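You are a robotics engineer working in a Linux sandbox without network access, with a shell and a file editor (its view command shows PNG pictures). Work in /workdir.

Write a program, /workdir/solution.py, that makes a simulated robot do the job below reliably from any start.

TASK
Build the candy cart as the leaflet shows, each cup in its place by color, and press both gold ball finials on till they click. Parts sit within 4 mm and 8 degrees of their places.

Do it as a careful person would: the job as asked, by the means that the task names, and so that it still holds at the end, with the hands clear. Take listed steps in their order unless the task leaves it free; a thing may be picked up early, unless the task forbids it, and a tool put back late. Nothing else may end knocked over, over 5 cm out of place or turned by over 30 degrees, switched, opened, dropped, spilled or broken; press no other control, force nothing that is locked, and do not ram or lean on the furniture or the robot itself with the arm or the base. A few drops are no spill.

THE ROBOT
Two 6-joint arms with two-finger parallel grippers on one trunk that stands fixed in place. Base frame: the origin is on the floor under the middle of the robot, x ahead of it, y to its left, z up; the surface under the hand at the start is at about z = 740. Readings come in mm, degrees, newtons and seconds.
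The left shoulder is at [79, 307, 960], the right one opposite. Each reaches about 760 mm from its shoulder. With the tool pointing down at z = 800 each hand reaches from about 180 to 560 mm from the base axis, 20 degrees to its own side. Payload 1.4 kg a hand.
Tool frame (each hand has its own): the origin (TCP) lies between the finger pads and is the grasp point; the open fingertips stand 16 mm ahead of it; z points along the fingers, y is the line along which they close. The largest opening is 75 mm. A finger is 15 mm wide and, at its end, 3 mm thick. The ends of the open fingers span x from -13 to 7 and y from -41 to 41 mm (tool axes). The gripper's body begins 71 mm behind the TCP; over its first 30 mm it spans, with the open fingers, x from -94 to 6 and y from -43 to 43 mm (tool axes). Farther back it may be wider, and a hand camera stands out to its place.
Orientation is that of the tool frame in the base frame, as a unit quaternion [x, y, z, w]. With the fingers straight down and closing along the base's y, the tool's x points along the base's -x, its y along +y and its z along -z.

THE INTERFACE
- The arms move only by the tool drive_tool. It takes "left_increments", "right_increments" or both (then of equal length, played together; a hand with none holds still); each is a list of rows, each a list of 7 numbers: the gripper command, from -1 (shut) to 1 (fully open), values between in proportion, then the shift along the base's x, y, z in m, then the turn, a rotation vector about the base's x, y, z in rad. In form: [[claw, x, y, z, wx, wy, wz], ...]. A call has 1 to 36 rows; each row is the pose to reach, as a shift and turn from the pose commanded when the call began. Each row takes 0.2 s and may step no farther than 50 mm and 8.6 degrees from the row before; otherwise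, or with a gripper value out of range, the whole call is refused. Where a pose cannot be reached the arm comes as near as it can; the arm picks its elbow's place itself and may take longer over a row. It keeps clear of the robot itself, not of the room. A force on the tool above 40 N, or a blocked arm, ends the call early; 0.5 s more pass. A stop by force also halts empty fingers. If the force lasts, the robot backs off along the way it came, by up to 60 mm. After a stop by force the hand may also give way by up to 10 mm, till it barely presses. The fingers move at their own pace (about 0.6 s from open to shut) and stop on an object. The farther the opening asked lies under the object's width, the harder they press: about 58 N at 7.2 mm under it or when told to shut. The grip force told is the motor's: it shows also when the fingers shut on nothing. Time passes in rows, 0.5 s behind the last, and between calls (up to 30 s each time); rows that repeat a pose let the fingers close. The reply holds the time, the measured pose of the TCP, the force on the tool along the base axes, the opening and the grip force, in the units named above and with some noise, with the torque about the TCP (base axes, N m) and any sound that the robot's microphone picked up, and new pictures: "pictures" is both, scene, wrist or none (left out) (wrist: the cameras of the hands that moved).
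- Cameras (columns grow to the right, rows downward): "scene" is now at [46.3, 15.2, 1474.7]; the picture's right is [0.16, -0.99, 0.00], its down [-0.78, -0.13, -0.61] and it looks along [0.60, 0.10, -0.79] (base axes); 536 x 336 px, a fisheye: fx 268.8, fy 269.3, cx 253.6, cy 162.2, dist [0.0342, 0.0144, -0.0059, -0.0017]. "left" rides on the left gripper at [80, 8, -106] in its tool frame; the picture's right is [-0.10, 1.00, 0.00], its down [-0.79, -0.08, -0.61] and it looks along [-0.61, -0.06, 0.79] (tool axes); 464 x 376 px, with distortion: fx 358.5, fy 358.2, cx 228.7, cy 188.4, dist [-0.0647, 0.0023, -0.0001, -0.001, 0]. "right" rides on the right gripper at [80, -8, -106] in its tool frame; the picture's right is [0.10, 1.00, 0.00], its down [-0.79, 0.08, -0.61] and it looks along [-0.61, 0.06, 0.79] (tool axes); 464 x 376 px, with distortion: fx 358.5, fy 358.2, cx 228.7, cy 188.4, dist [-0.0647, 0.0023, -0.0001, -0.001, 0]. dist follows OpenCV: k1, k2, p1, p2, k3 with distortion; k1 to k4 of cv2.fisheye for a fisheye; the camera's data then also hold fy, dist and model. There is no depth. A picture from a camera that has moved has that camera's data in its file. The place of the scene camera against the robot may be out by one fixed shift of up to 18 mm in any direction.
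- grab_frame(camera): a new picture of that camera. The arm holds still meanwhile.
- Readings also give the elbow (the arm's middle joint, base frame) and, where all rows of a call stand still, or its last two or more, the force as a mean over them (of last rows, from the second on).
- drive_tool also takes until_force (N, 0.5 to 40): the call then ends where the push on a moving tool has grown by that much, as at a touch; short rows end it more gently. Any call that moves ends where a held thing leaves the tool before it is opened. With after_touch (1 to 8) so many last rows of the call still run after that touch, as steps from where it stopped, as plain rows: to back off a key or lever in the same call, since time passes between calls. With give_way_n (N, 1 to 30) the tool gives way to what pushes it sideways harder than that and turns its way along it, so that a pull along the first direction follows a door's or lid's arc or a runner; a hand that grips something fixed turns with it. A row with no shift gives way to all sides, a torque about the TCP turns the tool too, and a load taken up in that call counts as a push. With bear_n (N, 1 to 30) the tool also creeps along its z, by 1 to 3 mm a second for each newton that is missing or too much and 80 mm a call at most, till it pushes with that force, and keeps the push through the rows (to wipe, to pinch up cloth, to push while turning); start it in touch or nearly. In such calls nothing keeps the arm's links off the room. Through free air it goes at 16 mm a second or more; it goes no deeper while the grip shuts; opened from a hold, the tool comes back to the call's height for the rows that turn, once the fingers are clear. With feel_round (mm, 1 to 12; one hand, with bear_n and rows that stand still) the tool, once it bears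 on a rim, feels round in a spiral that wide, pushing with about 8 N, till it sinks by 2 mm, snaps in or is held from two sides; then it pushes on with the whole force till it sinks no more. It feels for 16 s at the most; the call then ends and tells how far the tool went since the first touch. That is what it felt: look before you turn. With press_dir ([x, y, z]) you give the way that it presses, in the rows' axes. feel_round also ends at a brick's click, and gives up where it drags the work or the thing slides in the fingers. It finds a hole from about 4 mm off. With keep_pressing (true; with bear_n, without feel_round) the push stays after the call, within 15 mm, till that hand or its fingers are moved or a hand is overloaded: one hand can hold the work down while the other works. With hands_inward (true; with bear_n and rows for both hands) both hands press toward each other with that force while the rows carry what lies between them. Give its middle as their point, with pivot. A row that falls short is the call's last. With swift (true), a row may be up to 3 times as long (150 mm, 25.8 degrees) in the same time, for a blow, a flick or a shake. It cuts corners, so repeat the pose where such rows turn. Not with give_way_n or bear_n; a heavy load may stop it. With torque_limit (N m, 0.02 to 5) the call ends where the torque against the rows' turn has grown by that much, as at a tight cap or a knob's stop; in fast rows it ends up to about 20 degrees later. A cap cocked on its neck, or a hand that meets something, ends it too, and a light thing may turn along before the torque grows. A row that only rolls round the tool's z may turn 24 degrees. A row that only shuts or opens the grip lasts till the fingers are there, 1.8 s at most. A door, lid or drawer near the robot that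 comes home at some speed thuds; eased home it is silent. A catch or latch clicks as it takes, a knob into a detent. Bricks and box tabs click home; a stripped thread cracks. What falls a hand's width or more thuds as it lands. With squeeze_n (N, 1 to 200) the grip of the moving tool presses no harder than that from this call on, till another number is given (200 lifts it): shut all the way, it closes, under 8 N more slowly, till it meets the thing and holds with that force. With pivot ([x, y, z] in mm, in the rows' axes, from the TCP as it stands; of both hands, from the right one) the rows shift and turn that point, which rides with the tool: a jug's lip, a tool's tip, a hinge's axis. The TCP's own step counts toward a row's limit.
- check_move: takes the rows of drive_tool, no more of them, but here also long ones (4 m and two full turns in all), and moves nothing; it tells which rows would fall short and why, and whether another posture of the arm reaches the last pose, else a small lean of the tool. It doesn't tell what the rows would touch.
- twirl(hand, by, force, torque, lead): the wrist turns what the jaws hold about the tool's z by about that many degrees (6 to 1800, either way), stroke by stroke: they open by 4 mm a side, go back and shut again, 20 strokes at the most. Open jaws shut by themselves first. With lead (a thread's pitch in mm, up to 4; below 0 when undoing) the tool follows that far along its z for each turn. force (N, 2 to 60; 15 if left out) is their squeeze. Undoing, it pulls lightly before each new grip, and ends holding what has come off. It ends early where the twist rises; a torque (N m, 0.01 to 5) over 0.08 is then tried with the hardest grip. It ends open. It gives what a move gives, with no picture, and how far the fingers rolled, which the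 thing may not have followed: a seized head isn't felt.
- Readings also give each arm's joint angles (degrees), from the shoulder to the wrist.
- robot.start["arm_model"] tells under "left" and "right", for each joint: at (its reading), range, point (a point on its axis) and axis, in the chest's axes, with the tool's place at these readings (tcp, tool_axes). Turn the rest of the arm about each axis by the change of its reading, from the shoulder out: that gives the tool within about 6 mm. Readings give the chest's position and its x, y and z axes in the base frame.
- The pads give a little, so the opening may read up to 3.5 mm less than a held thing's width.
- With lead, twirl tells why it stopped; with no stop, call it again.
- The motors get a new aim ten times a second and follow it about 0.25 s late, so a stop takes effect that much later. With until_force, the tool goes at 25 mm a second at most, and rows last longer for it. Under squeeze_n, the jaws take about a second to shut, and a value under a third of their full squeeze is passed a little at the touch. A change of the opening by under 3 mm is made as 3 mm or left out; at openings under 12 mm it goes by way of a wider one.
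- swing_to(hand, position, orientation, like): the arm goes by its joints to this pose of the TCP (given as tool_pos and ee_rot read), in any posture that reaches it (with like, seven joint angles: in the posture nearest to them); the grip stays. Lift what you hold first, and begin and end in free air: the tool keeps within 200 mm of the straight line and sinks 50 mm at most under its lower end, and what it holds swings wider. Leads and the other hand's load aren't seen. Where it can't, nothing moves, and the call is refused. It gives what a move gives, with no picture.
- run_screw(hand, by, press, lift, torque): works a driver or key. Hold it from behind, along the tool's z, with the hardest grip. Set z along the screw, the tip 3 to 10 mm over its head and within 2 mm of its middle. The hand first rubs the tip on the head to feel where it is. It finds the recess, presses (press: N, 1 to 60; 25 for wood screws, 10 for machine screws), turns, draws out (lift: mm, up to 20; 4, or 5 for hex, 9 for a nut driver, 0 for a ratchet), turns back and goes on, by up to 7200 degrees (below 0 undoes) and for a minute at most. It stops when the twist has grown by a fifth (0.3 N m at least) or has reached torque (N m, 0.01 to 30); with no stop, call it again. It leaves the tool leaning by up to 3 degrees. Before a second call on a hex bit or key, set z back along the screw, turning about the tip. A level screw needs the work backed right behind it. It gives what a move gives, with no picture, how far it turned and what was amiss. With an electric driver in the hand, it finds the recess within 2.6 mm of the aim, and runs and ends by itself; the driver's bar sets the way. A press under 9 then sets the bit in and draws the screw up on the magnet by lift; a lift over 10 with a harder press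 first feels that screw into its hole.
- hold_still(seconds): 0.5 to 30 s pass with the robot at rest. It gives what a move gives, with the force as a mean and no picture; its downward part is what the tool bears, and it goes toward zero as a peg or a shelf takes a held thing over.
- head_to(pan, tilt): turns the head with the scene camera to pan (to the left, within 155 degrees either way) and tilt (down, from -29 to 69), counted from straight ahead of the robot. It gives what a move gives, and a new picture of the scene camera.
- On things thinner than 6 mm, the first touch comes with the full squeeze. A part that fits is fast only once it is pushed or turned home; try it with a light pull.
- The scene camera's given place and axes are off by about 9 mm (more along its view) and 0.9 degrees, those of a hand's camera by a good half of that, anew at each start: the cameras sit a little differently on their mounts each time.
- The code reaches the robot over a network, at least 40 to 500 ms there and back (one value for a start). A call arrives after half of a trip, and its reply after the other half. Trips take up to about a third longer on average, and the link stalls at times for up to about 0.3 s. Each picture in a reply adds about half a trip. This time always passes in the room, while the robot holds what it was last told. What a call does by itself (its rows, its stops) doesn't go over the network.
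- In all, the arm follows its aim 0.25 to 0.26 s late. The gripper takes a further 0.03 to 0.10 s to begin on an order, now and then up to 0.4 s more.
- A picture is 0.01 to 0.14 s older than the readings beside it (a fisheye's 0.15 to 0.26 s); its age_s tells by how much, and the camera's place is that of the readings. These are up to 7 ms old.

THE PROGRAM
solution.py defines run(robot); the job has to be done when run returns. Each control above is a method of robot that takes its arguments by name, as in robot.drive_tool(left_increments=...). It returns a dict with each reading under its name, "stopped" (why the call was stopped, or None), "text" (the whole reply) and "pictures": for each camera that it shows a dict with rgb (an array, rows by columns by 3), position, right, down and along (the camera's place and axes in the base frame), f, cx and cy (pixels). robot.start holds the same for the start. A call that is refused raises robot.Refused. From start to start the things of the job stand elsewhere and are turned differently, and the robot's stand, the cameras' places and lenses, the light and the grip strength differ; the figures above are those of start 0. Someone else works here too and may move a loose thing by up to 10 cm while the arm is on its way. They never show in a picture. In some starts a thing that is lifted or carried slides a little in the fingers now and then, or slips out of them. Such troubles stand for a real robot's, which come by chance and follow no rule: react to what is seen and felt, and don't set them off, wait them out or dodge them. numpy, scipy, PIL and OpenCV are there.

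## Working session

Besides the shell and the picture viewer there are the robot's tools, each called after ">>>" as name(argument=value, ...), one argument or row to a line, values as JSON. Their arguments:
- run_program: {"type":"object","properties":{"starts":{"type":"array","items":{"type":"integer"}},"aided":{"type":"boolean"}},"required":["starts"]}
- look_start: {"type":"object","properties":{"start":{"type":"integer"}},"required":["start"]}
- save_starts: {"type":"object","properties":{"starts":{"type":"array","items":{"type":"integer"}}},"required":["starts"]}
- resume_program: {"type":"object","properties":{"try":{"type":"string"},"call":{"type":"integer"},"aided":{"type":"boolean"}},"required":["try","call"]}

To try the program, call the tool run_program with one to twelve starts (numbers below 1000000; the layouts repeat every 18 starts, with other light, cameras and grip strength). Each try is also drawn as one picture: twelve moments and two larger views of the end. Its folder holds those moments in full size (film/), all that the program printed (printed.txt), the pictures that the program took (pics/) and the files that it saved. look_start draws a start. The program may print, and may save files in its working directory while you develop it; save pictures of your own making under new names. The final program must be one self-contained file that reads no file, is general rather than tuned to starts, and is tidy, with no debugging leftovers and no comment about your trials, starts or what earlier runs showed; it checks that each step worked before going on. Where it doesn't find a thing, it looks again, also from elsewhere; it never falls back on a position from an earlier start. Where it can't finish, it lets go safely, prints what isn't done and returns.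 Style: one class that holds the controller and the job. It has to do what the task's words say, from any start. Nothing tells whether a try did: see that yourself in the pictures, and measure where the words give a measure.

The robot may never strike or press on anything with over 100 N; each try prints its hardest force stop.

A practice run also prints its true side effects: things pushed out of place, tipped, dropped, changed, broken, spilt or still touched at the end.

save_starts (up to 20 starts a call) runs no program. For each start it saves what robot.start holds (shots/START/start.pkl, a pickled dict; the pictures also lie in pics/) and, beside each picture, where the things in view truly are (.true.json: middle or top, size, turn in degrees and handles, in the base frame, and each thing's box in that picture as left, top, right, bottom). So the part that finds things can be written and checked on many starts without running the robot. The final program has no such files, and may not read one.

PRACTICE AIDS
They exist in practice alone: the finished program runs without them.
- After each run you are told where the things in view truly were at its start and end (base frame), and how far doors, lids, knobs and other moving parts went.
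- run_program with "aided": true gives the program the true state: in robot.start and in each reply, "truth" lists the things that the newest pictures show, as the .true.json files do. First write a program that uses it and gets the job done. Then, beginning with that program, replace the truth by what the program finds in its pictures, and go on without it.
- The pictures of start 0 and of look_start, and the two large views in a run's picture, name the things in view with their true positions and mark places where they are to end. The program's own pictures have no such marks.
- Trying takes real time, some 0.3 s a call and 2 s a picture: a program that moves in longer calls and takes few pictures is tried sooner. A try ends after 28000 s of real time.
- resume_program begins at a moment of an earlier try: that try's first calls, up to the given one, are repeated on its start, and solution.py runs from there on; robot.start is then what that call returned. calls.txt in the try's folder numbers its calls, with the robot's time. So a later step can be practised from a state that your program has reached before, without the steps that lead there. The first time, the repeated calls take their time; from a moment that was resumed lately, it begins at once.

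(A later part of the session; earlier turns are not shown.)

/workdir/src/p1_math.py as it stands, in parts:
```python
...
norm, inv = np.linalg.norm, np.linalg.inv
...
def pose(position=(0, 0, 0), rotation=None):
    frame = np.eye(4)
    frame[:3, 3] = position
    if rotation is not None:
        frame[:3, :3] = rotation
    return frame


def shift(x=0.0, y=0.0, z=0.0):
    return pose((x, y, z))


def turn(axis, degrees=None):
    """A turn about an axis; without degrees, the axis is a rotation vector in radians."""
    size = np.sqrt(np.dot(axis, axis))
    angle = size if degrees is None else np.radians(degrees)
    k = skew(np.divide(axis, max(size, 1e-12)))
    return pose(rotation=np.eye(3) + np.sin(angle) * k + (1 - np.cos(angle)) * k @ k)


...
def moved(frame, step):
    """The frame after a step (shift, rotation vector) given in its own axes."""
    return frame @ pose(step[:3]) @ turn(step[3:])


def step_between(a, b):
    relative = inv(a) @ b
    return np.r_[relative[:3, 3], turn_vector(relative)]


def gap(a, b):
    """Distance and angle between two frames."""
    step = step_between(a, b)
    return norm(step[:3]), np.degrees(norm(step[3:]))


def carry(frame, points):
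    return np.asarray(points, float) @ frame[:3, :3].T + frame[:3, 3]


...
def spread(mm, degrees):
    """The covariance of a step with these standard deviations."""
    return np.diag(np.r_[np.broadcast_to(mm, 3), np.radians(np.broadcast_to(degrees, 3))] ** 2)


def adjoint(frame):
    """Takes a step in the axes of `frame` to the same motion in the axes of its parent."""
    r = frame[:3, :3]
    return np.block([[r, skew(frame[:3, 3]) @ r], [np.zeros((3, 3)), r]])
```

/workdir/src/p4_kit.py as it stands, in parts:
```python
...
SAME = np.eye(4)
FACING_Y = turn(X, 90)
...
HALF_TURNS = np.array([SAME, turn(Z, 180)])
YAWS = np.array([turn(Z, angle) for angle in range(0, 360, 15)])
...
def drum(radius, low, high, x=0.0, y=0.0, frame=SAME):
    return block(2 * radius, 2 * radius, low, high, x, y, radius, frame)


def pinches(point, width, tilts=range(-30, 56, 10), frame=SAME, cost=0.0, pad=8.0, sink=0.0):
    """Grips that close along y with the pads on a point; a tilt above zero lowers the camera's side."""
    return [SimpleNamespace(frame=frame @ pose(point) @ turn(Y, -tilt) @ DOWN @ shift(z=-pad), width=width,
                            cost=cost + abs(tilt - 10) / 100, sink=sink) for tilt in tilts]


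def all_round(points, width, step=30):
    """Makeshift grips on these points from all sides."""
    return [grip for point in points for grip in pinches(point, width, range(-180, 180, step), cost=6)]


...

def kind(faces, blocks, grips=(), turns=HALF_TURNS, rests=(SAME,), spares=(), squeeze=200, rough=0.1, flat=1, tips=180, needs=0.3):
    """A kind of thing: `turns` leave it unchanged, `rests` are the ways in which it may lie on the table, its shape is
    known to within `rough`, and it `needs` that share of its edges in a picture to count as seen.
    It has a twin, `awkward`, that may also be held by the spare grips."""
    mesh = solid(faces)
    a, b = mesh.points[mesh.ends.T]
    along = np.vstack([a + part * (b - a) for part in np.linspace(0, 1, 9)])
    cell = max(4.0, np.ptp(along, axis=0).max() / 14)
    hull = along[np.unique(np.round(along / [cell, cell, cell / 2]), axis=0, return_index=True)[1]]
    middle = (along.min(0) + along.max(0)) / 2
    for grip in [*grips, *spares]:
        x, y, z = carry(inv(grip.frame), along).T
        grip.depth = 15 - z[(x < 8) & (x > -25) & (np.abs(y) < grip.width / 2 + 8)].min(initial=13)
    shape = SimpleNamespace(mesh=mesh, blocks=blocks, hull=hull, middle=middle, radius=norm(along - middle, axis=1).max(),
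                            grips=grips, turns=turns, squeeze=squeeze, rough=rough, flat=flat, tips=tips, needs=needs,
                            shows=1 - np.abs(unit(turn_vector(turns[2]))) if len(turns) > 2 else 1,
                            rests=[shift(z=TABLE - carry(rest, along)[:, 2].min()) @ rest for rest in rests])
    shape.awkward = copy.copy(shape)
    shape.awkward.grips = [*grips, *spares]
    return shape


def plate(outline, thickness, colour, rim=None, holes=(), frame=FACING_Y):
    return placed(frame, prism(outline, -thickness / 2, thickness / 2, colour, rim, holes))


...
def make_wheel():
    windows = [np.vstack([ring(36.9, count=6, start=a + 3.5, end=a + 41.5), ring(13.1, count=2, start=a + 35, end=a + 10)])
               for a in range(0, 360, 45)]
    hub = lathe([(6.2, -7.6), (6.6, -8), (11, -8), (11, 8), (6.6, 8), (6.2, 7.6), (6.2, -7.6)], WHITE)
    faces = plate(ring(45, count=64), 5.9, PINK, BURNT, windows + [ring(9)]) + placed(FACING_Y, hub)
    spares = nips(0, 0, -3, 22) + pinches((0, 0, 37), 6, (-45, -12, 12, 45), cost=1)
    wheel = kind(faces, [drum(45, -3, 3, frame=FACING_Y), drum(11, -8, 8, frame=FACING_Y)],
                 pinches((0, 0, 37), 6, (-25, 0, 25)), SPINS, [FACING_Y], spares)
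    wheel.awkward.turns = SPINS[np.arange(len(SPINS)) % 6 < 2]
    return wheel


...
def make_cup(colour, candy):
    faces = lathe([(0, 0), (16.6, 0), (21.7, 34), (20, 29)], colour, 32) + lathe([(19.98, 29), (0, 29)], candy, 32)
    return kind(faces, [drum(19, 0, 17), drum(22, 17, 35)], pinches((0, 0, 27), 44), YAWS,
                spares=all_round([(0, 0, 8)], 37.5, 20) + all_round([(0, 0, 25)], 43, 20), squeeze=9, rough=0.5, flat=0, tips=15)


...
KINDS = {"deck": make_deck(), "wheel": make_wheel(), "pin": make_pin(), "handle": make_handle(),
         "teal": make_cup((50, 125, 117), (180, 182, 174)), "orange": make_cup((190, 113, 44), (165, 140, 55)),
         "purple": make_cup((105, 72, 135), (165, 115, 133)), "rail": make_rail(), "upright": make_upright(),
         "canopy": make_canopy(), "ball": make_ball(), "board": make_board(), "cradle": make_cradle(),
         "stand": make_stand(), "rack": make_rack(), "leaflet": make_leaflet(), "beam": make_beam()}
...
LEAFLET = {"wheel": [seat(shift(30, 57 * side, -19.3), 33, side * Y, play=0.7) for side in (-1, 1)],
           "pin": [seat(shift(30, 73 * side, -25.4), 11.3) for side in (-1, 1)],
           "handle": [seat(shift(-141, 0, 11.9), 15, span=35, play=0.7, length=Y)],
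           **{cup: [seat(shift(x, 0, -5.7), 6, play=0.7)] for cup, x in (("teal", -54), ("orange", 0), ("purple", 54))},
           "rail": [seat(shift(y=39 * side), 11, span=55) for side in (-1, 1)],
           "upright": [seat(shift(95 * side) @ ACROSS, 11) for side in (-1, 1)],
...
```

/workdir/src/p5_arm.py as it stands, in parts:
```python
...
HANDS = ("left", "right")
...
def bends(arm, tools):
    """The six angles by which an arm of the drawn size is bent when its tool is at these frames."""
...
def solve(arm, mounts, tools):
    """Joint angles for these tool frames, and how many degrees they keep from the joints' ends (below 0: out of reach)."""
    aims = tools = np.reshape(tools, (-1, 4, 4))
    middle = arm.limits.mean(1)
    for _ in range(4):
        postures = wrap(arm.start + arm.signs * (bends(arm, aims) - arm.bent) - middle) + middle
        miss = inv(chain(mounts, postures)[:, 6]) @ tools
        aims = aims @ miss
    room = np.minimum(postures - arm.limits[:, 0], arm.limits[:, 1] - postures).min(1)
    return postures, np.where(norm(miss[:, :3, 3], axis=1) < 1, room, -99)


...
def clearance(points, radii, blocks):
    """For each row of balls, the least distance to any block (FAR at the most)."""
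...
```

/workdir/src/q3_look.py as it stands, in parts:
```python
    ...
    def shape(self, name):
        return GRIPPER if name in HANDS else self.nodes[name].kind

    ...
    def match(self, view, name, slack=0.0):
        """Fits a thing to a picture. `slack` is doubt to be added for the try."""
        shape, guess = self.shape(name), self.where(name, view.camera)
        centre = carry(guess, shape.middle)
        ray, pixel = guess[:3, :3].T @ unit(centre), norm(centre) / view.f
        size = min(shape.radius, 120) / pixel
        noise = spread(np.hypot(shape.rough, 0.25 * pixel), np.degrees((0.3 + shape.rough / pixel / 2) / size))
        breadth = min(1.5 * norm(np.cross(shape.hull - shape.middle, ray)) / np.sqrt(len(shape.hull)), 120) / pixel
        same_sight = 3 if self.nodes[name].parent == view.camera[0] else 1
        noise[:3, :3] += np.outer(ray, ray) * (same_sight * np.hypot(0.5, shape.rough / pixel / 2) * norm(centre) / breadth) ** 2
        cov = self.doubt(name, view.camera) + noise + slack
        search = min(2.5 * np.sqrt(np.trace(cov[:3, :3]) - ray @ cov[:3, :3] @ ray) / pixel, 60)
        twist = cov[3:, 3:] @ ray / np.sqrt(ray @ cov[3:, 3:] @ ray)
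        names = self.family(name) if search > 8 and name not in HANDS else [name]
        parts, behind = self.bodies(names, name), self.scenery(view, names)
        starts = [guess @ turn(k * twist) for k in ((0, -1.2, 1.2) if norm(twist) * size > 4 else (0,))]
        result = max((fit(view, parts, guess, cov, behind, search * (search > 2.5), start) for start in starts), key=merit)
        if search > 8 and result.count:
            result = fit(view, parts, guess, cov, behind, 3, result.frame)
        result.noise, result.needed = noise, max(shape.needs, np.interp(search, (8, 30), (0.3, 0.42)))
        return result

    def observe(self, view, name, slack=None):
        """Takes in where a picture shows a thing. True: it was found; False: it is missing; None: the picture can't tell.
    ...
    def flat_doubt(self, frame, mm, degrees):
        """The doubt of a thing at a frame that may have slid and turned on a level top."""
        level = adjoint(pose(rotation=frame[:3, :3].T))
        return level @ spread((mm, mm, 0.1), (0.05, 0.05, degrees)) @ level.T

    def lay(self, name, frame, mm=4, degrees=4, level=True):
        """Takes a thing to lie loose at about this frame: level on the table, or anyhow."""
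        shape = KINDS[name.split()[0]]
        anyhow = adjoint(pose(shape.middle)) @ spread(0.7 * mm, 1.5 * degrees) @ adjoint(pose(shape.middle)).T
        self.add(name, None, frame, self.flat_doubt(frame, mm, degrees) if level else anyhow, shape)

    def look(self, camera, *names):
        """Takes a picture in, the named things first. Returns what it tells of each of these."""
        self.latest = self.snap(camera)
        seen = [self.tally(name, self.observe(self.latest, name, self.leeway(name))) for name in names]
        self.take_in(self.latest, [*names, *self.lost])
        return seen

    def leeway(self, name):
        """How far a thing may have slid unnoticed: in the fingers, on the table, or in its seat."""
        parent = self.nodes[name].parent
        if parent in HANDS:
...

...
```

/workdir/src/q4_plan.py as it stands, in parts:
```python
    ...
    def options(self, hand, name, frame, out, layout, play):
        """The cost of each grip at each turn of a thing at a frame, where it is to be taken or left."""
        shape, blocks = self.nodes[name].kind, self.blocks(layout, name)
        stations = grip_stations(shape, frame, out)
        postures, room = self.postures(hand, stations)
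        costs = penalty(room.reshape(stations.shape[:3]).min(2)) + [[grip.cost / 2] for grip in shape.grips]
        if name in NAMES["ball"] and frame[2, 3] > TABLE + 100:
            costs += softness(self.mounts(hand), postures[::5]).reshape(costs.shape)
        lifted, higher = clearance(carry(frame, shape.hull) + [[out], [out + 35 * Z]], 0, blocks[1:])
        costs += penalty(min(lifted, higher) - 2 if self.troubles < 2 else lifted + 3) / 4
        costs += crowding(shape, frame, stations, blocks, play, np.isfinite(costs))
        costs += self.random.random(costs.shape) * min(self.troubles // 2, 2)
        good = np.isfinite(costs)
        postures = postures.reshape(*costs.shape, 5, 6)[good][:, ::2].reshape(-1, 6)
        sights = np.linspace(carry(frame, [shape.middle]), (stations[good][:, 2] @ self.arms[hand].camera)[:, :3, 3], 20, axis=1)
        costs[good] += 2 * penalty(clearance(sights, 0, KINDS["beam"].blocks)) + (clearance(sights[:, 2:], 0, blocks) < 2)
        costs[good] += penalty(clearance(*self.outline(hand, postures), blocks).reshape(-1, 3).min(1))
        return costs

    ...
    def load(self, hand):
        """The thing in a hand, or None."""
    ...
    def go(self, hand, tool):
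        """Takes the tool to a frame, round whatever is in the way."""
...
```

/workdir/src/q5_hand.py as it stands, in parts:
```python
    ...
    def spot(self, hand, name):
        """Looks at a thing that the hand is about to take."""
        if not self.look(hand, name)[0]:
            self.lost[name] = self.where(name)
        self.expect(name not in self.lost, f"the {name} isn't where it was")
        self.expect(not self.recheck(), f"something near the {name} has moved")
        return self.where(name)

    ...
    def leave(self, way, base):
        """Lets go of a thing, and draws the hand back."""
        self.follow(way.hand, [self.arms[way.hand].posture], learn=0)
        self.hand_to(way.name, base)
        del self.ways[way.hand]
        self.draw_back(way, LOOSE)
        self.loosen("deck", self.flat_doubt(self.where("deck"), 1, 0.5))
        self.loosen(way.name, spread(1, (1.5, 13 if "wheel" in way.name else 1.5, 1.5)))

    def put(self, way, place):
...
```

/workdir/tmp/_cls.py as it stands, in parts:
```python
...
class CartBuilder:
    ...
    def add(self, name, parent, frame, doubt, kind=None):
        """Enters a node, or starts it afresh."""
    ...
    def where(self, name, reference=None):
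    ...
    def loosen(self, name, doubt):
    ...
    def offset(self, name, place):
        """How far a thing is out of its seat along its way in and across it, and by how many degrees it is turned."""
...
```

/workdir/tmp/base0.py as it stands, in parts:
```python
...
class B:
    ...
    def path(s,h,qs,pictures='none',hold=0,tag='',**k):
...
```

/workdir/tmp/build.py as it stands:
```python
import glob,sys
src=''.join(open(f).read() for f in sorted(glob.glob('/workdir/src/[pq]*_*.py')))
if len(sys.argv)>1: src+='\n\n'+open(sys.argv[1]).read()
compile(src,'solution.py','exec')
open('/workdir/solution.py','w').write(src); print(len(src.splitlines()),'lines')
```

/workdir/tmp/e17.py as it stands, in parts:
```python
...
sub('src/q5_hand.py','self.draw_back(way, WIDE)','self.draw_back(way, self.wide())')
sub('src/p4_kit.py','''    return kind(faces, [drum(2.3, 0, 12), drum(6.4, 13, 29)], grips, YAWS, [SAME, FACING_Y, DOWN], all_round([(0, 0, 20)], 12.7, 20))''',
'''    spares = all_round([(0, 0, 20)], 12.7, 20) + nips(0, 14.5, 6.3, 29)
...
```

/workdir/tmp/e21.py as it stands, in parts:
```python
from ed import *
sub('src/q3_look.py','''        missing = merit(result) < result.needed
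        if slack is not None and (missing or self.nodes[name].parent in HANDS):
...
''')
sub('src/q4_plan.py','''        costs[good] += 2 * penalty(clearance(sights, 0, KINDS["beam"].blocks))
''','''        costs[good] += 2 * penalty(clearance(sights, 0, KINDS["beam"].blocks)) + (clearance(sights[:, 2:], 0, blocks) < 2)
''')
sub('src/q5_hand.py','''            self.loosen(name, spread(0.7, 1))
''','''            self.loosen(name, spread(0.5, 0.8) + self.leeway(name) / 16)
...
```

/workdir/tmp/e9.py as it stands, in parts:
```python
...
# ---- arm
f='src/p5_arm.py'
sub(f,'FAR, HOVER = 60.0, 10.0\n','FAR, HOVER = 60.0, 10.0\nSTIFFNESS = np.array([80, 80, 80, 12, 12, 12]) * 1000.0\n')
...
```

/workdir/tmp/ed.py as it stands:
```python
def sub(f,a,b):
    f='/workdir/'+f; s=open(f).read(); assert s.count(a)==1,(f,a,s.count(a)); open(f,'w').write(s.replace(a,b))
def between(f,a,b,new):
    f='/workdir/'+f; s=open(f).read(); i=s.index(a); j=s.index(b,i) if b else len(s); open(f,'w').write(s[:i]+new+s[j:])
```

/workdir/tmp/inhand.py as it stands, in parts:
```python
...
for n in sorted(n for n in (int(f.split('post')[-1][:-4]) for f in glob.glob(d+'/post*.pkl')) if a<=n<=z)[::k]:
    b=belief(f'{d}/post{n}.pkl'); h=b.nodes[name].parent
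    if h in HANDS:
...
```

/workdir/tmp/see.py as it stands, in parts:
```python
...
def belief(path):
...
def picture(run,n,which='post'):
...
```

View /tmp/see.png

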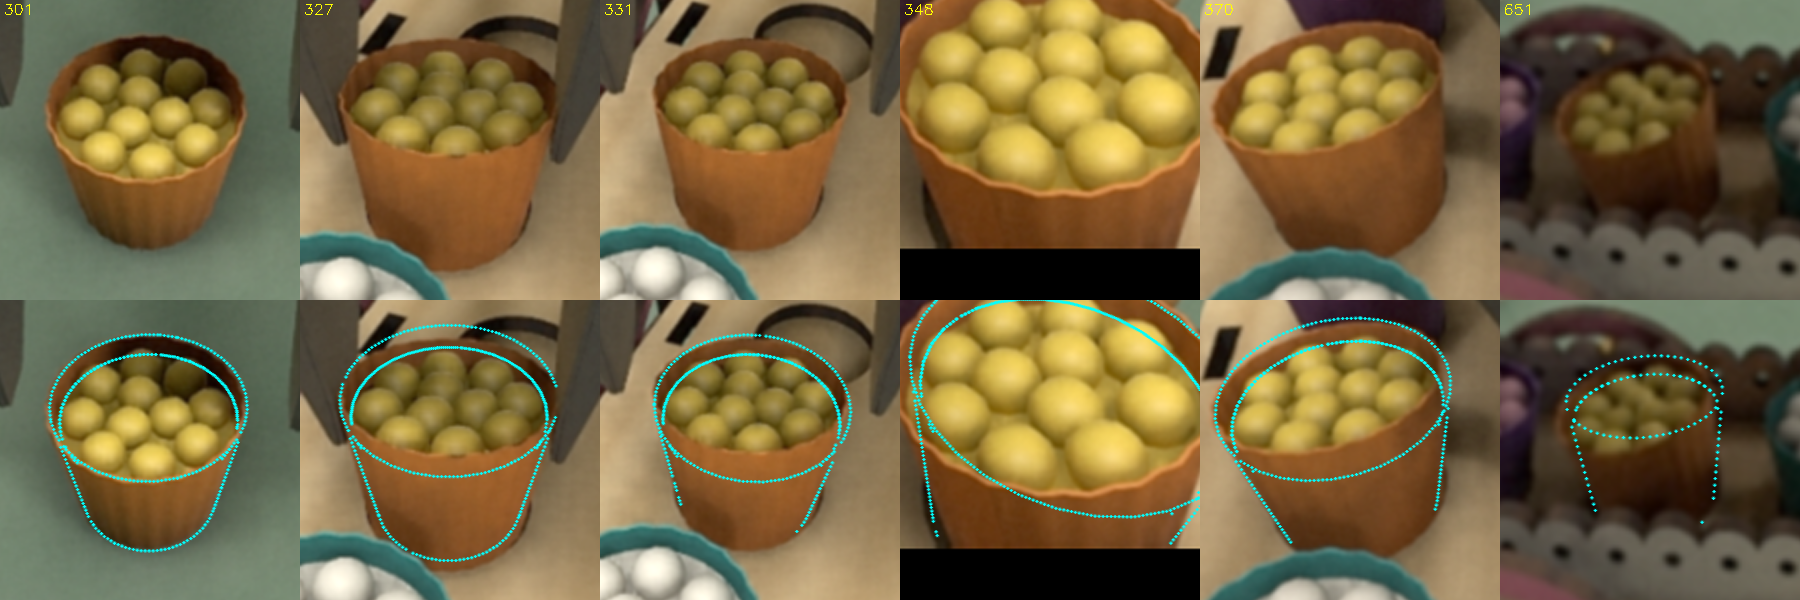

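```bash
cd /workdir/tmp; export OMP_NUM_THREADS=1; ls ../runs/035_start65 | grep -v "^pic\|^pre\|^post\|^ck"; sed -n 144,156p ../runs/035_start65/dbg.txt | cut -c1-200; grep -n "^\[8[3-9][0-9]\]" ../runs/035_start65/dbg.txt | cut -c1-170 | head -24; python3 z.py 035_start65 316:orange+deck@90 326:orange+deck@90 850:orange@60 855:orange@60 862:orange@60 866:orange@60
```

```text
calls.txt
dbg.txt
film
film.png
printed.txt
solution.py
[310]  look r deck:0.88/402/2/1.5 orange:0.42/248/0/0.7 orange:0.41/249/0/0.8
[312]  look r deck:0.87/431/2/0.8 orange:0.42/249/0/0.3 orange:0.43/249/0/0.5
[313]   adv 2.0 [ 0.1 -0.1  9.3  0.1] -> [-1.7 -0.9  4.9  0.4] 4.9
[316]  look r deck:0.86/415/1/0.4 orange:0.41/248/3/0.7 orange:0.40/252/0/0.8
[324]   swing orange 1.8 1 [0.3 0.3 9.3 0.7] -> [ 0.7 -1.8  2.3  0.5]
[325]   adv 2.0 [ 0.7 -1.8  2.3  0.5] -> [ 1.2 -0.8  2.   0.5] 2.0
[326]   adv -2.0 [ 1.2 -0.8  2.   0.5] -> [1.9 0.7 0.6 0.6] 0.6
[327]  look r deck:0.72/1206/5/1.4 orange:0.27/231/5/2.1 orange:0.36/231/2/7.7
[327]   in hand [ 2.2 -0.   0.9 -0.4  2.  -0.5]
[331]  look r deck:0.86/477/18/2.6 orange:0.33/220/5/2.5
[331] ** put orange r deck x2 [-0.4  0.5  2.2  2.1]
[331] == step purple t=530
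[331]  take purple left #5 w44 cost 1.5 tilt 20 at [385.2 -99.  774.5]
399:[833]   swing board 1.8 2 [ 0.1  0.  11.4  1. ] -> [-2.4  1.1  2.8  0.7]
400:[835]  look r canopy:0.81/657/0/1.4 board:0.56/135/1/0.5 board:0.55/136/0/0.3
401:[836]  look l canopy:0.83/1029/1/0.4 board:0.67/87/1/2.3 board:0.67/87/1/2.3
402:[836]   adv 6.0 [-2.4  1.1  2.8  0.7] -> [-0.3 -0.2  3.8  0.3] 3.8
403:[838]  look r canopy:0.81/664/0/1.3 board:0.60/136/0/0.5 board:0.59/135/0/0.6
404:[839]  look l canopy:0.83/1030/2/0.8 board:0.63/90/3/3.0 board:0.51/91/2/2.2
405:[839]   adv 1.0 [-0.3 -0.2  3.8  0.3] -> [-0.2 -0.2  2.4  0.2] 2.4
406:[841]  look r canopy:0.80/672/1/1.0 board:0.59/132/0/0.4 board:0.57/133/0/0.6
407:[842]  look l canopy:0.83/1014/1/0.6 board:0.84/64/2/2.8 board:0.84/64/1/2.9
408:[842]   adv -2.0 [-0.2 -0.2  2.4  0.2] -> [-0.4  0.1 -0.2  0.4] -0.2
409:[843]  look r canopy:0.80/679/0/0.3 board:0.60/132/0/0.4 board:0.60/137/0/1.1
410:[844]  look l canopy:0.83/1020/1/0.4 board:0.84/64/2/2.7 board:0.84/64/1/2.7
411:[844]   in hand [ 0.8 -0.  -1.3  0.1 -0.2 -0.1]
412:[848]  look r canopy:0.81/500/1/0.9 board:0.64/116/0/0.8
413:[849]  look l canopy:0.84/1003/0/0.1 board:0.86/83/2/2.8
414:[849] ** put board r canopy x3 [-0.2 -0.  -0.5  0.1]
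415:[849] == step None t=1363
416:[853]  look l deck:0.76/270/1/1.1 orange:0.14/62/1/1.5 rail 1:0.28/33/0/0.1
417:[857]  look r deck:0.74/287/2/1.3
418:[857] == step orange t=1387
419:[857] !! TROUBLE no arm can fit the orange
420:[857] == step orange t=1387
421:[860]  look s deck:0.59/62/0/2.7 wheel 2:0.29/29/1/10.0
422:[869] !! find orange 3 False [422.5  49.9 802.9] -> [422.5  49.9 802.9] [ 0.1 -0.   1. ]
```

View /tmp/see.png

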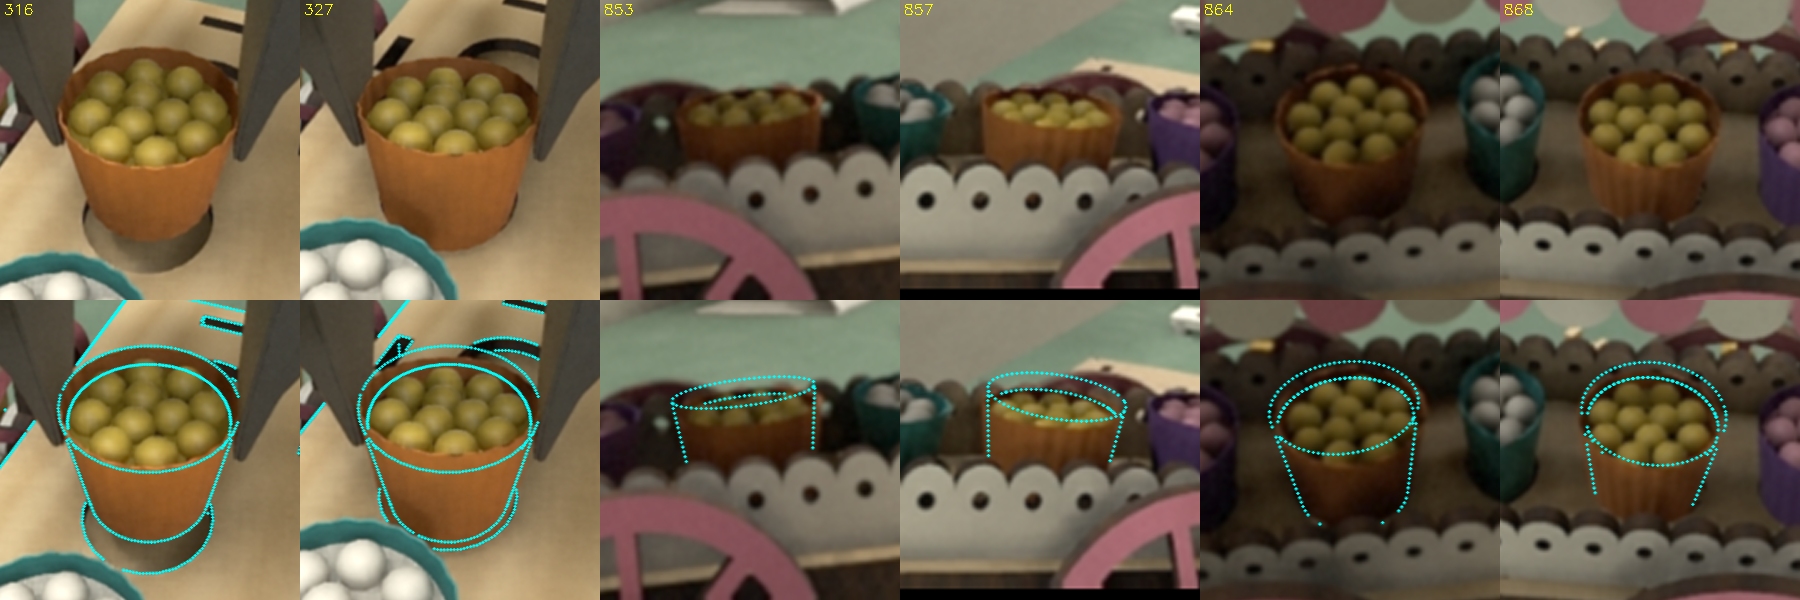

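```bash
cd /workdir/tmp; export OMP_NUM_THREADS=1; cat ../src/p2_mesh.py; grep -n -A8 "def spread\|def moved\|def step_between\|def turn(" ../src/p1_math.py; ls ../runs | sed 's/_start.*//' | uniq -c | tail -16 | tr '\n' ' '; df -h /workdir | tail -1
```

```text
# ---------------------------------------------------------------- building shapes
# A face is (outlines, colour): the first outline runs anticlockwise, the others are holes.

def ring(radius, x=0.0, y=0.0, count=24, start=0, end=None):
    angles = np.radians(np.arange(count) * 360 / count if end is None else np.linspace(start, end, count))
    return np.c_[x + radius * np.cos(angles), y + radius * np.sin(angles)]


def oblong(length, width, x=0.0, y=0.0, corner=0.0):
    signs = ((1, 1), (-1, 1), (-1, -1), (1, -1))
    return np.vstack([ring(corner, x + a * (length / 2 - corner), y + b * (width / 2 - corner),
                           5 if corner else 1, 90 * k, 90 * k + 90) for k, (a, b) in enumerate(signs)])


def mirrored(half):
    """A whole outline from its right half, which runs upward."""
    half = np.array(half, float)
    return np.vstack([half, (half[half[:, 0] > 0] * [-1, 1])[::-1]])


def at_height(outline, z):
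    return np.c_[outline, np.full(len(outline), z)]


def prism(outline, low, high, colour, rim=None, holes=()):
    outlines = [np.array(outline, float)] + [np.array(hole, float)[::-1] for hole in holes]
    faces = [([at_height(o, high) for o in outlines], colour),
             ([at_height(o[::-1], low) for o in outlines], colour)]
    for o in outlines:
        for a, b in zip(o, np.roll(o, -1, axis=0)):
            faces.append(([np.array([[*a, low], [*b, low], [*b, high], [*a, high]])], rim or colour))
    return faces


def lathe(profile, colour, count=24):
    """A turned body from (radius, height) points, which run upward on its outside."""
    faces = []
    for (r0, z0), (r1, z1) in zip(profile, profile[1:]):
        a, b = at_height(ring(r0, count=count), z0), at_height(ring(r1, count=count), z1)
        if z0 == z1:
            outlines = [a, b[::-1]] if r0 > r1 else [b[::-1], a]
            faces.append((outlines[:2 if min(r0, r1) else 1], colour))
        else:
            faces += [([np.array([a[k - 1], a[k], b[k], b[k - 1]])], colour) for k in range(count)]
    return faces


def placed(frame, faces):
    return [([carry(frame, o) for o in outlines], colour) for outlines, colour in faces]


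def solid(faces):
    """Joins faces into a mesh that knows its edges and its smooth patches."""
    index, points, loops, normals, owners = {}, [], [], [], {}
    for number, (outlines, _) in enumerate(faces):
        loops.append([])
        for outline in outlines:
            loop = [index.setdefault(tuple(key), len(index)) for key in np.round(outline * 100).astype(int)]
            for k, point in zip(loop, outline):
                if k == len(points):
                    points.append(point)
            loops[-1].append(np.array(loop))
            for a, b in zip(loop, loop[1:] + loop[:1]):
                if a != b:
                    owners.setdefault((min(a, b), max(a, b)), []).append(number)
        normals.append(np.cross(outlines[0], np.roll(outlines[0], -1, axis=0)).sum(0))
    points, normals = np.array(points), unit(normals)
    colours = np.array([colour for _, colour in faces], float)
    ends = np.array(list(owners))
    sides = np.array([(o[0], o[-1]) for o in owners.values()])
    one, two = sides.T
    smooth = ((normals[one] * normals[two]).sum(1) > 0.82) & (colours[one] == colours[two]).all(1) & (one != two)
    links = coo_matrix((np.ones(smooth.sum()), (one[smooth], two[smooth])), (len(faces),) * 2)
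    return SimpleNamespace(points=points, loops=loops, normals=normals, colours=colours, ends=ends, sides=sides,
                           anchors=points[[face[0][0] for face in loops]], smooth=smooth,
                           patches=connected_components(links, directed=False)[1],
                           corners=np.concatenate([face[0] for face in loops]),
                           starts=np.cumsum([0] + [len(face[0]) for face in loops[:-1]]))


44:def turn(axis, degrees=None):
45-    """A turn about an axis; without degrees, the axis is a rotation vector in radians."""
46-    size = np.sqrt(np.dot(axis, axis))
47-    angle = size if degrees is None else np.radians(degrees)
48-    k = skew(np.divide(axis, max(size, 1e-12)))
49-    return pose(rotation=np.eye(3) + np.sin(angle) * k + (1 - np.cos(angle)) * k @ k)
50-
51-
52-def turn_vector(frame):
--
61:def moved(frame, step):
62-    """The frame after a step (shift, rotation vector) given in its own axes."""
63-    return frame @ pose(step[:3]) @ turn(step[3:])
64-
65-
66:def step_between(a, b):
67-    relative = inv(a) @ b
68-    return np.r_[relative[:3, 3], turn_vector(relative)]
69-
70-
71-def gap(a, b):
72-    """Distance and angle between two frames."""
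73-    step = step_between(a, b)
74-    return norm(step[:3]), np.degrees(norm(step[3:]))
--
101:def spread(mm, degrees):
102-    """The covariance of a step with these standard deviations."""
103-    return np.diag(np.r_[np.broadcast_to(mm, 3), np.radians(np.broadcast_to(degrees, 3))] ** 2)
104-
105-
106-def adjoint(frame):
107-    """Takes a step in the axes of `frame` to the same motion in the axes of its parent."""
108-    r = frame[:3, :3]
109-    return np.block([[r, skew(frame[:3, 3]) @ r], [np.zeros((3, 3)), r]])
      1 020       1 021       1 022       1 023       1 024       1 025       1 026       3 027       6 028       1 029       1 030       3 031       4 032       4 033       6 034       6 035 /dev/vda        252G   13G   70G  15% /
```

```bash
cd /workdir/tmp; export OMP_NUM_THREADS=1; cat > e23.py <<'E'
from ed import *
sub('src/q3_look.py','''        twist = cov[3:, 3:] @ ray / np.sqrt(ray @ cov[3:, 3:] @ ray)
''','''        twists = [cov[:, 3:] @ axis / np.sqrt(axis @ cov[3:, 3:] @ axis) for axis in (ray, guess[0, :3])]
''')
sub('src/q3_look.py','''        starts = [guess @ turn(k * twist) for k in ((0, -1.2, 1.2) if norm(twist) * size > 4 else (0,))]
''','''        starts = [guess] + [moved(guess, k * twist) for twist in twists if norm(twist[3:]) * size > 4 for k in (-1.2, 1.2)]
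''')
E
cp -r ../src /workdir/tmp/src_035; python3 e23.py; cat > cups.py <<'E'
from see import *
import re,time
cases=[]
for d in sorted(glob.glob('/workdir/runs/0[23]*')):
    if d.split('/')[-1]<'027' or not os.path.exists(d+'/dbg.txt'): continue
    for l in open(d+'/dbg.txt'):
        m=re.match(r'\[(\d+)\] \*\* put (teal|orange|purple) (\w) deck',l)
        if m and os.path.exists(f'{d}/pre{m[1]}.pkl'): cases.append((d.split('/')[-1],int(m[1]),m[2]))
def run(variant,tilt):
    out=[]
    for r,n,name in cases:
        b,v=picture(r,n,'pre'); place=LEAFLET[name][0]
        if tilt: b.loosen(name,adjoint(shift(z=17))@spread(0,(tilt,tilt,0))@adjoint(shift(z=17)).T)
        b.observe(v,'deck',b.leeway('deck')); s=b.match(v,name); b.observe(v,name,b.leeway(name)); out.append((*b.offset(name,place),s.score,s.count))
    out=np.array(out); print(variant,tilt,len(out),'mean',out.mean(0).round(2).tolist(),'sd',out.std(0).round(2).tolist(),'minscore %.2f'%out[:,3].min())
    for k in np.argsort(-out[:,2])[:5]: print('   ',cases[k],out[k].round(2).tolist())
if __name__=='__main__':
    run('ring',0); run('ring',6)
    for c in ('teal','orange','purple'):
        m=KINDS[c].mesh; m.patches[-1]=m.patches[-2]
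    run('noring',0); run('noring',6)
E
time python3 cups.py
```

```text
ring 0 70 mean [0.07, 0.74, 0.8, 0.51, 198.57] sd [0.62, 0.37, 0.38, 0.09, 25.17] minscore 0.33
    ('035_start65', 331, 'orange') [2.51, 0.57, 2.05, 0.33, 220.0]
    ('033_start43', 413, 'orange') [0.64, 1.05, 1.88, 0.38, 195.0]
    ('032_start41', 334, 'purple') [-0.1, 1.18, 1.57, 0.49, 191.0]
    ('035_start60', 298, 'orange') [-0.46, 0.69, 1.42, 0.5, 200.0]
    ('033_start42', 579, 'purple') [-0.16, 0.32, 1.28, 0.52, 203.0]
ring 6 70 mean [0.19, 0.87, 1.15, 0.52, 197.8] sd [0.88, 0.48, 1.39, 0.09, 25.07] minscore 0.33
    ('035_start65', 331, 'orange') [2.8, 2.81, 11.72, 0.41, 212.0]
    ('035_start63', 329, 'orange') [1.3, 1.35, 3.25, 0.36, 205.0]
    ('033_start43', 413, 'orange') [0.47, 1.52, 3.1, 0.36, 193.0]
    ('035_start60', 298, 'orange') [-0.72, 1.12, 1.99, 0.47, 207.0]
    ('035_start65', 296, 'teal') [-0.24, 1.59, 1.74, 0.62, 200.0]
noring 0 70 mean [0.09, 0.77, 0.8, 0.63, 122.8] sd [0.58, 0.37, 0.4, 0.09, 13.74] minscore 0.38
    ('035_start65', 331, 'orange') [2.09, 0.79, 2.56, 0.38, 130.0]
    ('032_start41', 334, 'purple') [-0.04, 1.19, 1.57, 0.62, 119.0]
    ('035_start65', 296, 'teal') [-0.39, 1.2, 1.36, 0.63, 124.0]
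    ('032_start41', 272, 'teal') [0.32, 0.69, 1.28, 0.66, 123.0]
    ('035_start60', 272, 'teal') [0.0, 0.4, 1.27, 0.61, 129.0]
noring 6 70 mean [0.17, 0.9, 1.15, 0.64, 123.51] sd [0.61, 0.49, 1.39, 0.08, 14.2] minscore 0.42
    ('035_start65', 331, 'orange') [2.81, 2.88, 11.86, 0.52, 141.0]
    ('035_start63', 329, 'orange') [1.27, 1.45, 3.43, 0.45, 126.0]
    ('035_start65', 296, 'teal') [-0.12, 1.52, 1.87, 0.63, 127.0]
    ('035_start60', 298, 'orange') [-0.77, 1.06, 1.84, 0.57, 123.0]
    ('027_start19', 227, 'teal') [0.8, 1.67, 1.81, 0.61, 130.0]
real	1m35.875s
user	1m33.306s
sys	0m0.965s
```

```bash
cd /workdir/tmp; export OMP_NUM_THREADS=1; cat > e24.py <<'E'
from ed import *
sub('src/p4_kit.py','''def kind(faces, blocks, grips=(), turns=HALF_TURNS, rests=(SAME,), spares=(), squeeze=200, rough=0.1, flat=1, tips=180, needs=0.3):
    """A kind of thing: `turns` leave it unchanged, `rests` are the ways in which it may lie on the table, its shape is
    known to within `rough`, and it `needs` that share of its edges in a picture to count as seen.
    It has a twin, `awkward`, that may also be held by the spare grips."""
''','''def kind(faces, blocks, grips=(), turns=HALF_TURNS, rests=(SAME,), spares=(), squeeze=200, rough=0.1, flat=1, tips=180, needs=0.3, settles=1.5):
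    """A kind of thing: `turns` leave it unchanged, `rests` are the ways in which it may lie on the table, its shape is
    known to within `rough`, it `needs` that share of its edges in a picture to count as seen, and it `settles` by so many
    degrees when it is let go. It has a twin, `awkward`, that may also be held by the spare grips."""
''')
sub('src/p4_kit.py','rough=rough, flat=flat, tips=tips, needs=needs,','rough=rough, flat=flat, tips=tips, needs=needs, settles=settles,')
sub('src/p4_kit.py','SPINS, [FACING_Y], spares)','SPINS, [FACING_Y], spares, settles=(1.5, 13, 1.5))')
sub('src/p4_kit.py','''    return kind(faces, [drum(19, 0, 17), drum(22, 17, 35)], pinches((0, 0, 27), 44), YAWS,
                spares=all_round([(0, 0, 8)], 37.5, 20) + all_round([(0, 0, 25)], 43, 20), squeeze=9, rough=0.5, flat=0, tips=15)
''','''    cup = kind(faces, [drum(19, 0, 17), drum(22, 17, 35)], pinches((0, 0, 27), 44), YAWS, squeeze=9, rough=0.5, flat=0, tips=15,
               spares=all_round([(0, 0, 8)], 37.5, 20) + all_round([(0, 0, 25)], 43, 20), settles=(6, 6, 1.5))
    cup.mesh.patches[-1] = cup.mesh.patches[-2]  # the candy has no sharp edge against the wall
    return cup
''')
sub('src/q5_hand.py','''        self.loosen(way.name, spread(1, (1.5, 13 if "wheel" in way.name else 1.5, 1.5)))
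''','''        self.loosen(way.name, wobble(self.nodes[way.name].kind, 1, self.nodes[way.name].kind.settles))
''')
sub('src/q3_look.py','''        anyhow = adjoint(pose(shape.middle)) @ spread(0.7 * mm, 1.5 * degrees) @ adjoint(pose(shape.middle)).T
        self.add(name, None, frame, self.flat_doubt(frame, mm, degrees) if level else anyhow, shape)
''','''        self.add(name, None, frame, self.flat_doubt(frame, mm, degrees) if level else wobble(shape, 0.7 * mm, 1.5 * degrees), shape)
''')
sub('src/p4_kit.py','''def plate(outline''','''def wobble(shape, mm, degrees):
    """The doubt of a thing that may have shifted, and turned about its middle."""
    return adjoint(pose(shape.middle)) @ spread(mm, degrees) @ adjoint(pose(shape.middle)).T


def plate(outline''')
sub('src/p5_arm.py','''    """Joint angles for these tool frames, and how many degrees they keep from the joints' ends (below 0: out of reach)."""''',
'''    """Joint angles for these tool frames, and the room that they keep from the joints' ends and from the full stretch
    (in degrees; below 0: out of reach)."""''')
sub('src/p5_arm.py','''    return postures, np.where(norm(miss[:, :3, 3], axis=1) < 1, room, -99)''','''    room = np.minimum(room, (180 - bends(arm, aims)[:, 2]) ** 2 / 100)
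    return postures, np.where(norm(miss[:, :3, 3], axis=1) < 1, room, -99)''')
sub('src/q4_plan.py','''+ (clearance(sights[:, 2:], 0, blocks) < 2)''','''+ (2 + 3 * self.troubles) * (clearance(sights[:, 2:], 0, blocks) < 2)''')
sub('src/q5_hand.py','''        if not self.look(hand, name)[0]:
''','''        if self.look(hand, name) == [False]:
''')
E
python3 e24.py; cat > replay.py <<'E'
from see import *
import re,time
rng=np.random.default_rng(1); n_all=0; t0=time.time()
for d in sorted(glob.glob('/workdir/runs/'+sys.argv[1]+'*')):
    r=d.split('/')[-1]
    for l in open(d+'/dbg.txt'):
        m=re.match(r'\[(\d+)\]  look [lr] (.*)',l)
        if not m or (rng.random()>float(sys.argv[2]) and (r,m[1])!=('035_start65','327')): continue
        n=int(m[1]); b,v=picture(r,n,'pre'); held=[b.load(h) for h in HANDS if b.load(h)]
        names=list(dict.fromkeys(x.strip() for x in re.findall(r'([a-z]+(?: \d)?):',m[2])))
        if not held or held[0] not in names: continue
        name=held[0]; names=names[:names.index(name)+1]; hand=b.nodes[name].parent; before=b.where(name,hand)
        for x in names: b.observe(v,x,b.leeway(x))
        old=belief(f'{d}/post{n}.pkl'); s=step_between(old.where(name,hand),b.where(name,hand)); n_all+=1
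        mid=norm(carry(old.where(name,hand),b.shape(name).middle)-carry(b.where(name,hand),b.shape(name).middle)); tw=norm(np.degrees(s[3:])*b.shape(name).shows)
        if mid>1 or tw>2: print(r,n,name,'differs %.1f mm %.1f deg'%(mid,tw),'old moved',np.round(gap(before,old.where(name,hand)),1),'new moved',np.round(gap(before,b.where(name,hand)),1),flush=True)
print(n_all,time.time()-t0)
E
(python3 replay.py 034 0.6 > o1.txt 2>&1 &) ; timeout 560 python3 replay.py 035 0.6; cat o1.txt
```

```text
035_start65 224 pin 2 differs 1.1 mm 0.1 deg old moved [1.1 0.1] new moved [0. 0.]
035_start65 327 orange differs 3.8 mm 12.4 deg old moved [0. 0.] new moved [ 7.4 12.5]
377 211.24617099761963
034_start54 175 pin 2 differs 1.9 mm 7.7 deg old moved [4.  8.1] new moved [0.1 0.4]
034_start54 235 pin 1 differs 0.9 mm 3.9 deg old moved [2.1 5.2] new moved [0.5 1.3]
034_start54 368 pin 1 differs 1.5 mm 5.3 deg old moved [3.  6.3] new moved [0.5 1. ]
034_start55 193 pin 2 differs 6.4 mm 5.0 deg old moved [7.3 5. ] new moved [0.1 0. ]
034_start57 182 wheel 2 differs 3.2 mm 0.2 deg old moved [5.4 3.2] new moved [2.2 0.4]
034_start57 573 upright 1 differs 2.5 mm 0.7 deg old moved [5.9 3.2] new moved [3.3 2.9]
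034_start58 947 board differs 2.8 mm 2.8 deg old moved [3.7 2.8] new moved [0.3 0.1]
034_start58 958 board differs 4.6 mm 2.8 deg old moved [5.9 2.5] new moved [0.3 0.4]
```

```bash
cd /workdir/tmp; export OMP_NUM_THREADS=1; python3 build.py x_dev.py; cat dry.py | head -40; (python3 dry.py 0 1 2 3 4 5 6 7 8 > o1.txt 2>&1 &) ; timeout 570 python3 dry.py 9 10 11 12 13 14 15 16 17 > o2.txt 2>&1; cut -c1-250 o1.txt o2.txt
```

```text
2302 lines
"""dry run on the mock with the surveyed belief, no pictures"""
import sys,pickle,os,time,numpy as np
from mock import Mock
S={}; exec(compile(open('/workdir/solution.py').read(),'/workdir/solution.py','exec'),S); globals().update(S)
D=f'/tmp/dry'; os.makedirs(D,exist_ok=True); os.chdir(D)
class Dry(Dev):
    def save(s,t): pass
    def expect(s,c,t):
        if not c and not hasattr(s,'saved'): s.saved=1; Dev.save(s,f'/tmp/trouble{K}')
        if not c and s.troubles>2: raise Stop
        super().expect(c,t)
    def look(s,c,*n): return [True]*len(n)
    def shown(s,v): return []
    latest=None
    def survey(s):
        nodes,s.cov,s.table=pickle.load(open(f'/workdir/tmp/w{K}.pkl','rb')); s.nodes=nodes
        for n,x in s.nodes.items(): x.kind=KINDS[n.split()[0]] if x.kind else None
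        s.note(s.robot.r.reply())
        for h in HANDS: s.arms[h].lag=s.arms[h].lag*0; s.park(h)
    def holds(s,way): return True
    def advance(s,way,place,out): return super().advance(way,place,max(out,0))
    def press(s,way,place): s.advance(way,place,0); s.robot.log('!! soft',way.hand[0],softness(s.mounts(way.hand),s.arms[way.hand].posture)); s.clicked.add(way.name); return True
    def note(s,r):
        for h in HANDS:
            if r[h+'_width']<1: r[h+'_width']=s.ways[h].grip.width if h in s.ways else 6
        return super().note(r)
S['Dev']=Dry; S['CFG']={}
for K in sys.argv[1:]:
    os.makedirs(f"{D}/{K}",exist_ok=True); os.chdir(f"{D}/{K}"); open("dbg.txt","w").close(); m=Mock(S,pickle.load(open(f'/workdir/shots/{K}/start.pkl','rb'))); run(m); t=open('dbg.txt').read()
    print(K,m.calls,m.rows,' '.join(l.split('put ')[1].split(' x')[0].replace(' deck','').replace(' canopy','').replace(' ','') for l in t.splitlines() if '** put' in l),[l for l in t.splitlines() if '!!' in l][:5],t[-500:] if 'Error' in t else t.splitlines()[-1],flush=True)
The cart is built.
0 271 2222 decklNone wheel2l wheel1r pin2l boardrstand pin1l handlel tealr oranger purpler rail1l rail2l upright1l upright2l canopyr ball1r ball2r boardl ['[229] !! soft r [0.]', '[243] !! soft r [0.]'] [270] ** real 65 cpu 63
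The cart is built.
1 251 1879 decklNone wheel2l wheel1l pin2l pin1r handler tealr oranger purpler rail1l rail2l upright2l upright1l canopyr ball2r ball1r boardl ['[210] !! soft r [0.8]', '[224] !! soft r [0.]'] [250] ** real 52 cpu 114
The cart is built.
2 263 2112 decklNone wheel1r wheel2l pin2r pin1l handlel tealr oranger purpler rail2l rail1l upright1l upright2r canopyr ball2r ball1r boardr ['[222] !! soft r [0.]', '[236] !! soft r [3.2]'] [262] ** real 35 cpu 148
The cart is built.
3 251 2013 decklNone wheel2l wheel1l pin2l pin1l handlel tealr oranger purplel rail1l rail2l upright1l upright2l canopyr ball1r ball2l boardl ['[209] !! soft r [0.2]', '[225] !! soft l [0.]'] [250] ** real 41 cpu 189
The cart is built.
4 253 1997 decklNone wheel1l wheel2l pin1l pin2r handlel teall oranger purplel rail1l rail2l upright2l upright1l canopyr ball2r ball1l boardl ['[212] !! soft r [1.9]', '[227] !! soft l [1.8]'] [252] ** real 32 cpu 220
The cart is built.
5 251 1913 decklNone wheel1l wheel2l pin1l pin2r handler tealr oranger purpler rail1l rail2l upright2l upright1l canopyr ball2r ball1r boardl ['[210] !! soft r [0.4]', '[224] !! soft r [0.]'] [250] ** real 40 cpu 259
The cart is built.
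6 252 1916 decklNone wheel1l wheel2l pin2r pin1l handlel tealr oranger purpler rail1l rail2l upright1l upright2l canopyr ball1r ball2r boardr ['[211] !! soft r [4.]', '[225] !! soft r [0.]'] [251] ** real 59 cpu 317
The cart is built.
7 252 1943 decklNone wheel2l wheel1l pin1l pin2l handlel tealr oranger purplel rail1l rail2l upright2l upright1l canopyr ball2r ball1l boardl ['[209] !! soft r [3.3]', '[226] !! soft l [0.]'] [251] ** real 50 cpu 367
The cart is built.
8 266 1994 decklNone wheel2l wheel1l pin1r pin2rstand pin2l handlel tealr oranger purpler rail2l rail1l upright1l upright2l canopyr ball1r ball2r boardr ['[225] !! soft r [1.9]', '[239] !! soft r [0.]'] [265] ** real 34 cpu 402
The cart is built.
9 270 2096 decklNone wheel2l wheel1l pin1rstand pin1l pin2r handlel tealr oranger purpler rail2l rail1l upright2l upright1l canopyr ball1r ball2r boardr ['[229] !! soft r [4.9]', '[243] !! soft r [0.]'] [269] ** real 39 cpu 36
The cart is built.
10 265 2098 decklNone wheel1l wheel2l pin1l pin2r handlel tealr oranger purplel rail1l rail2l upright1l upright2l canopyr ball1r ball2rNone ball2l boardl ['[213] !! soft r [0.]', '[239] !! soft l [0.2]'] [264] ** real 35 cpu 71
The cart is built.
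11 255 1987 decklNone wheel1r wheel2l pin1r pin2l handlel tealr oranger purpler rail2l rail1l upright1l upright2l canopyr ball1r ball2r boardr ['[214] !! soft r [0.]', '[228] !! soft r [1.9]'] [254] ** real 35 cpu 106
The cart is built.
12 251 1916 deckrNone wheel1l wheel2l pin1l pin2r handler tealr oranger purpler rail1l rail2l upright1l upright2l canopyr ball2r ball1r boardr ['[210] !! soft r [5.]', '[224] !! soft r [0.]'] [250] ** real 29 cpu 135
The cart is built.
13 252 2019 decklNone wheel2l wheel1l pin2l pin1r handlel tealr oranger purplel rail1l rail2l upright1l upright2l canopyr ball1r ball2l boardl ['[211] !! soft r [0.]', '[226] !! soft l [0.]'] [251] ** real 43 cpu 177
The cart is built.
14 265 2097 deckrNone wheel1l wheel2l pin2rNone pin2r pin1r handlel tealr oranger purpler rail2l rail1l upright2l upright1l canopyr ball1r ball2r boardl ['[223] !! soft r [0.]', '[237] !! soft r [0.]'] [264] ** real 126 cpu 303
The cart is built.
15 251 1927 decklNone wheel1l wheel2l pin1l pin2l handlel tealr oranger purplel rail1l rail2l upright2l upright1l canopyr ball2r ball1r boardl ['[210] !! soft r [7.1]', '[224] !! soft r [2.4]'] [250] ** real 158 cpu 459
The cart is built.
16 256 2013 deckrNone wheel1r wheel2l pin1r pin2l handlel tealr oranger purpler rail1l rail2l upright1l upright2l canopyr ball1l ball2r boardr ['[214] !! soft l [1.8]', '[229] !! soft r [0.]'] [255] ** real 28 cpu 487
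```

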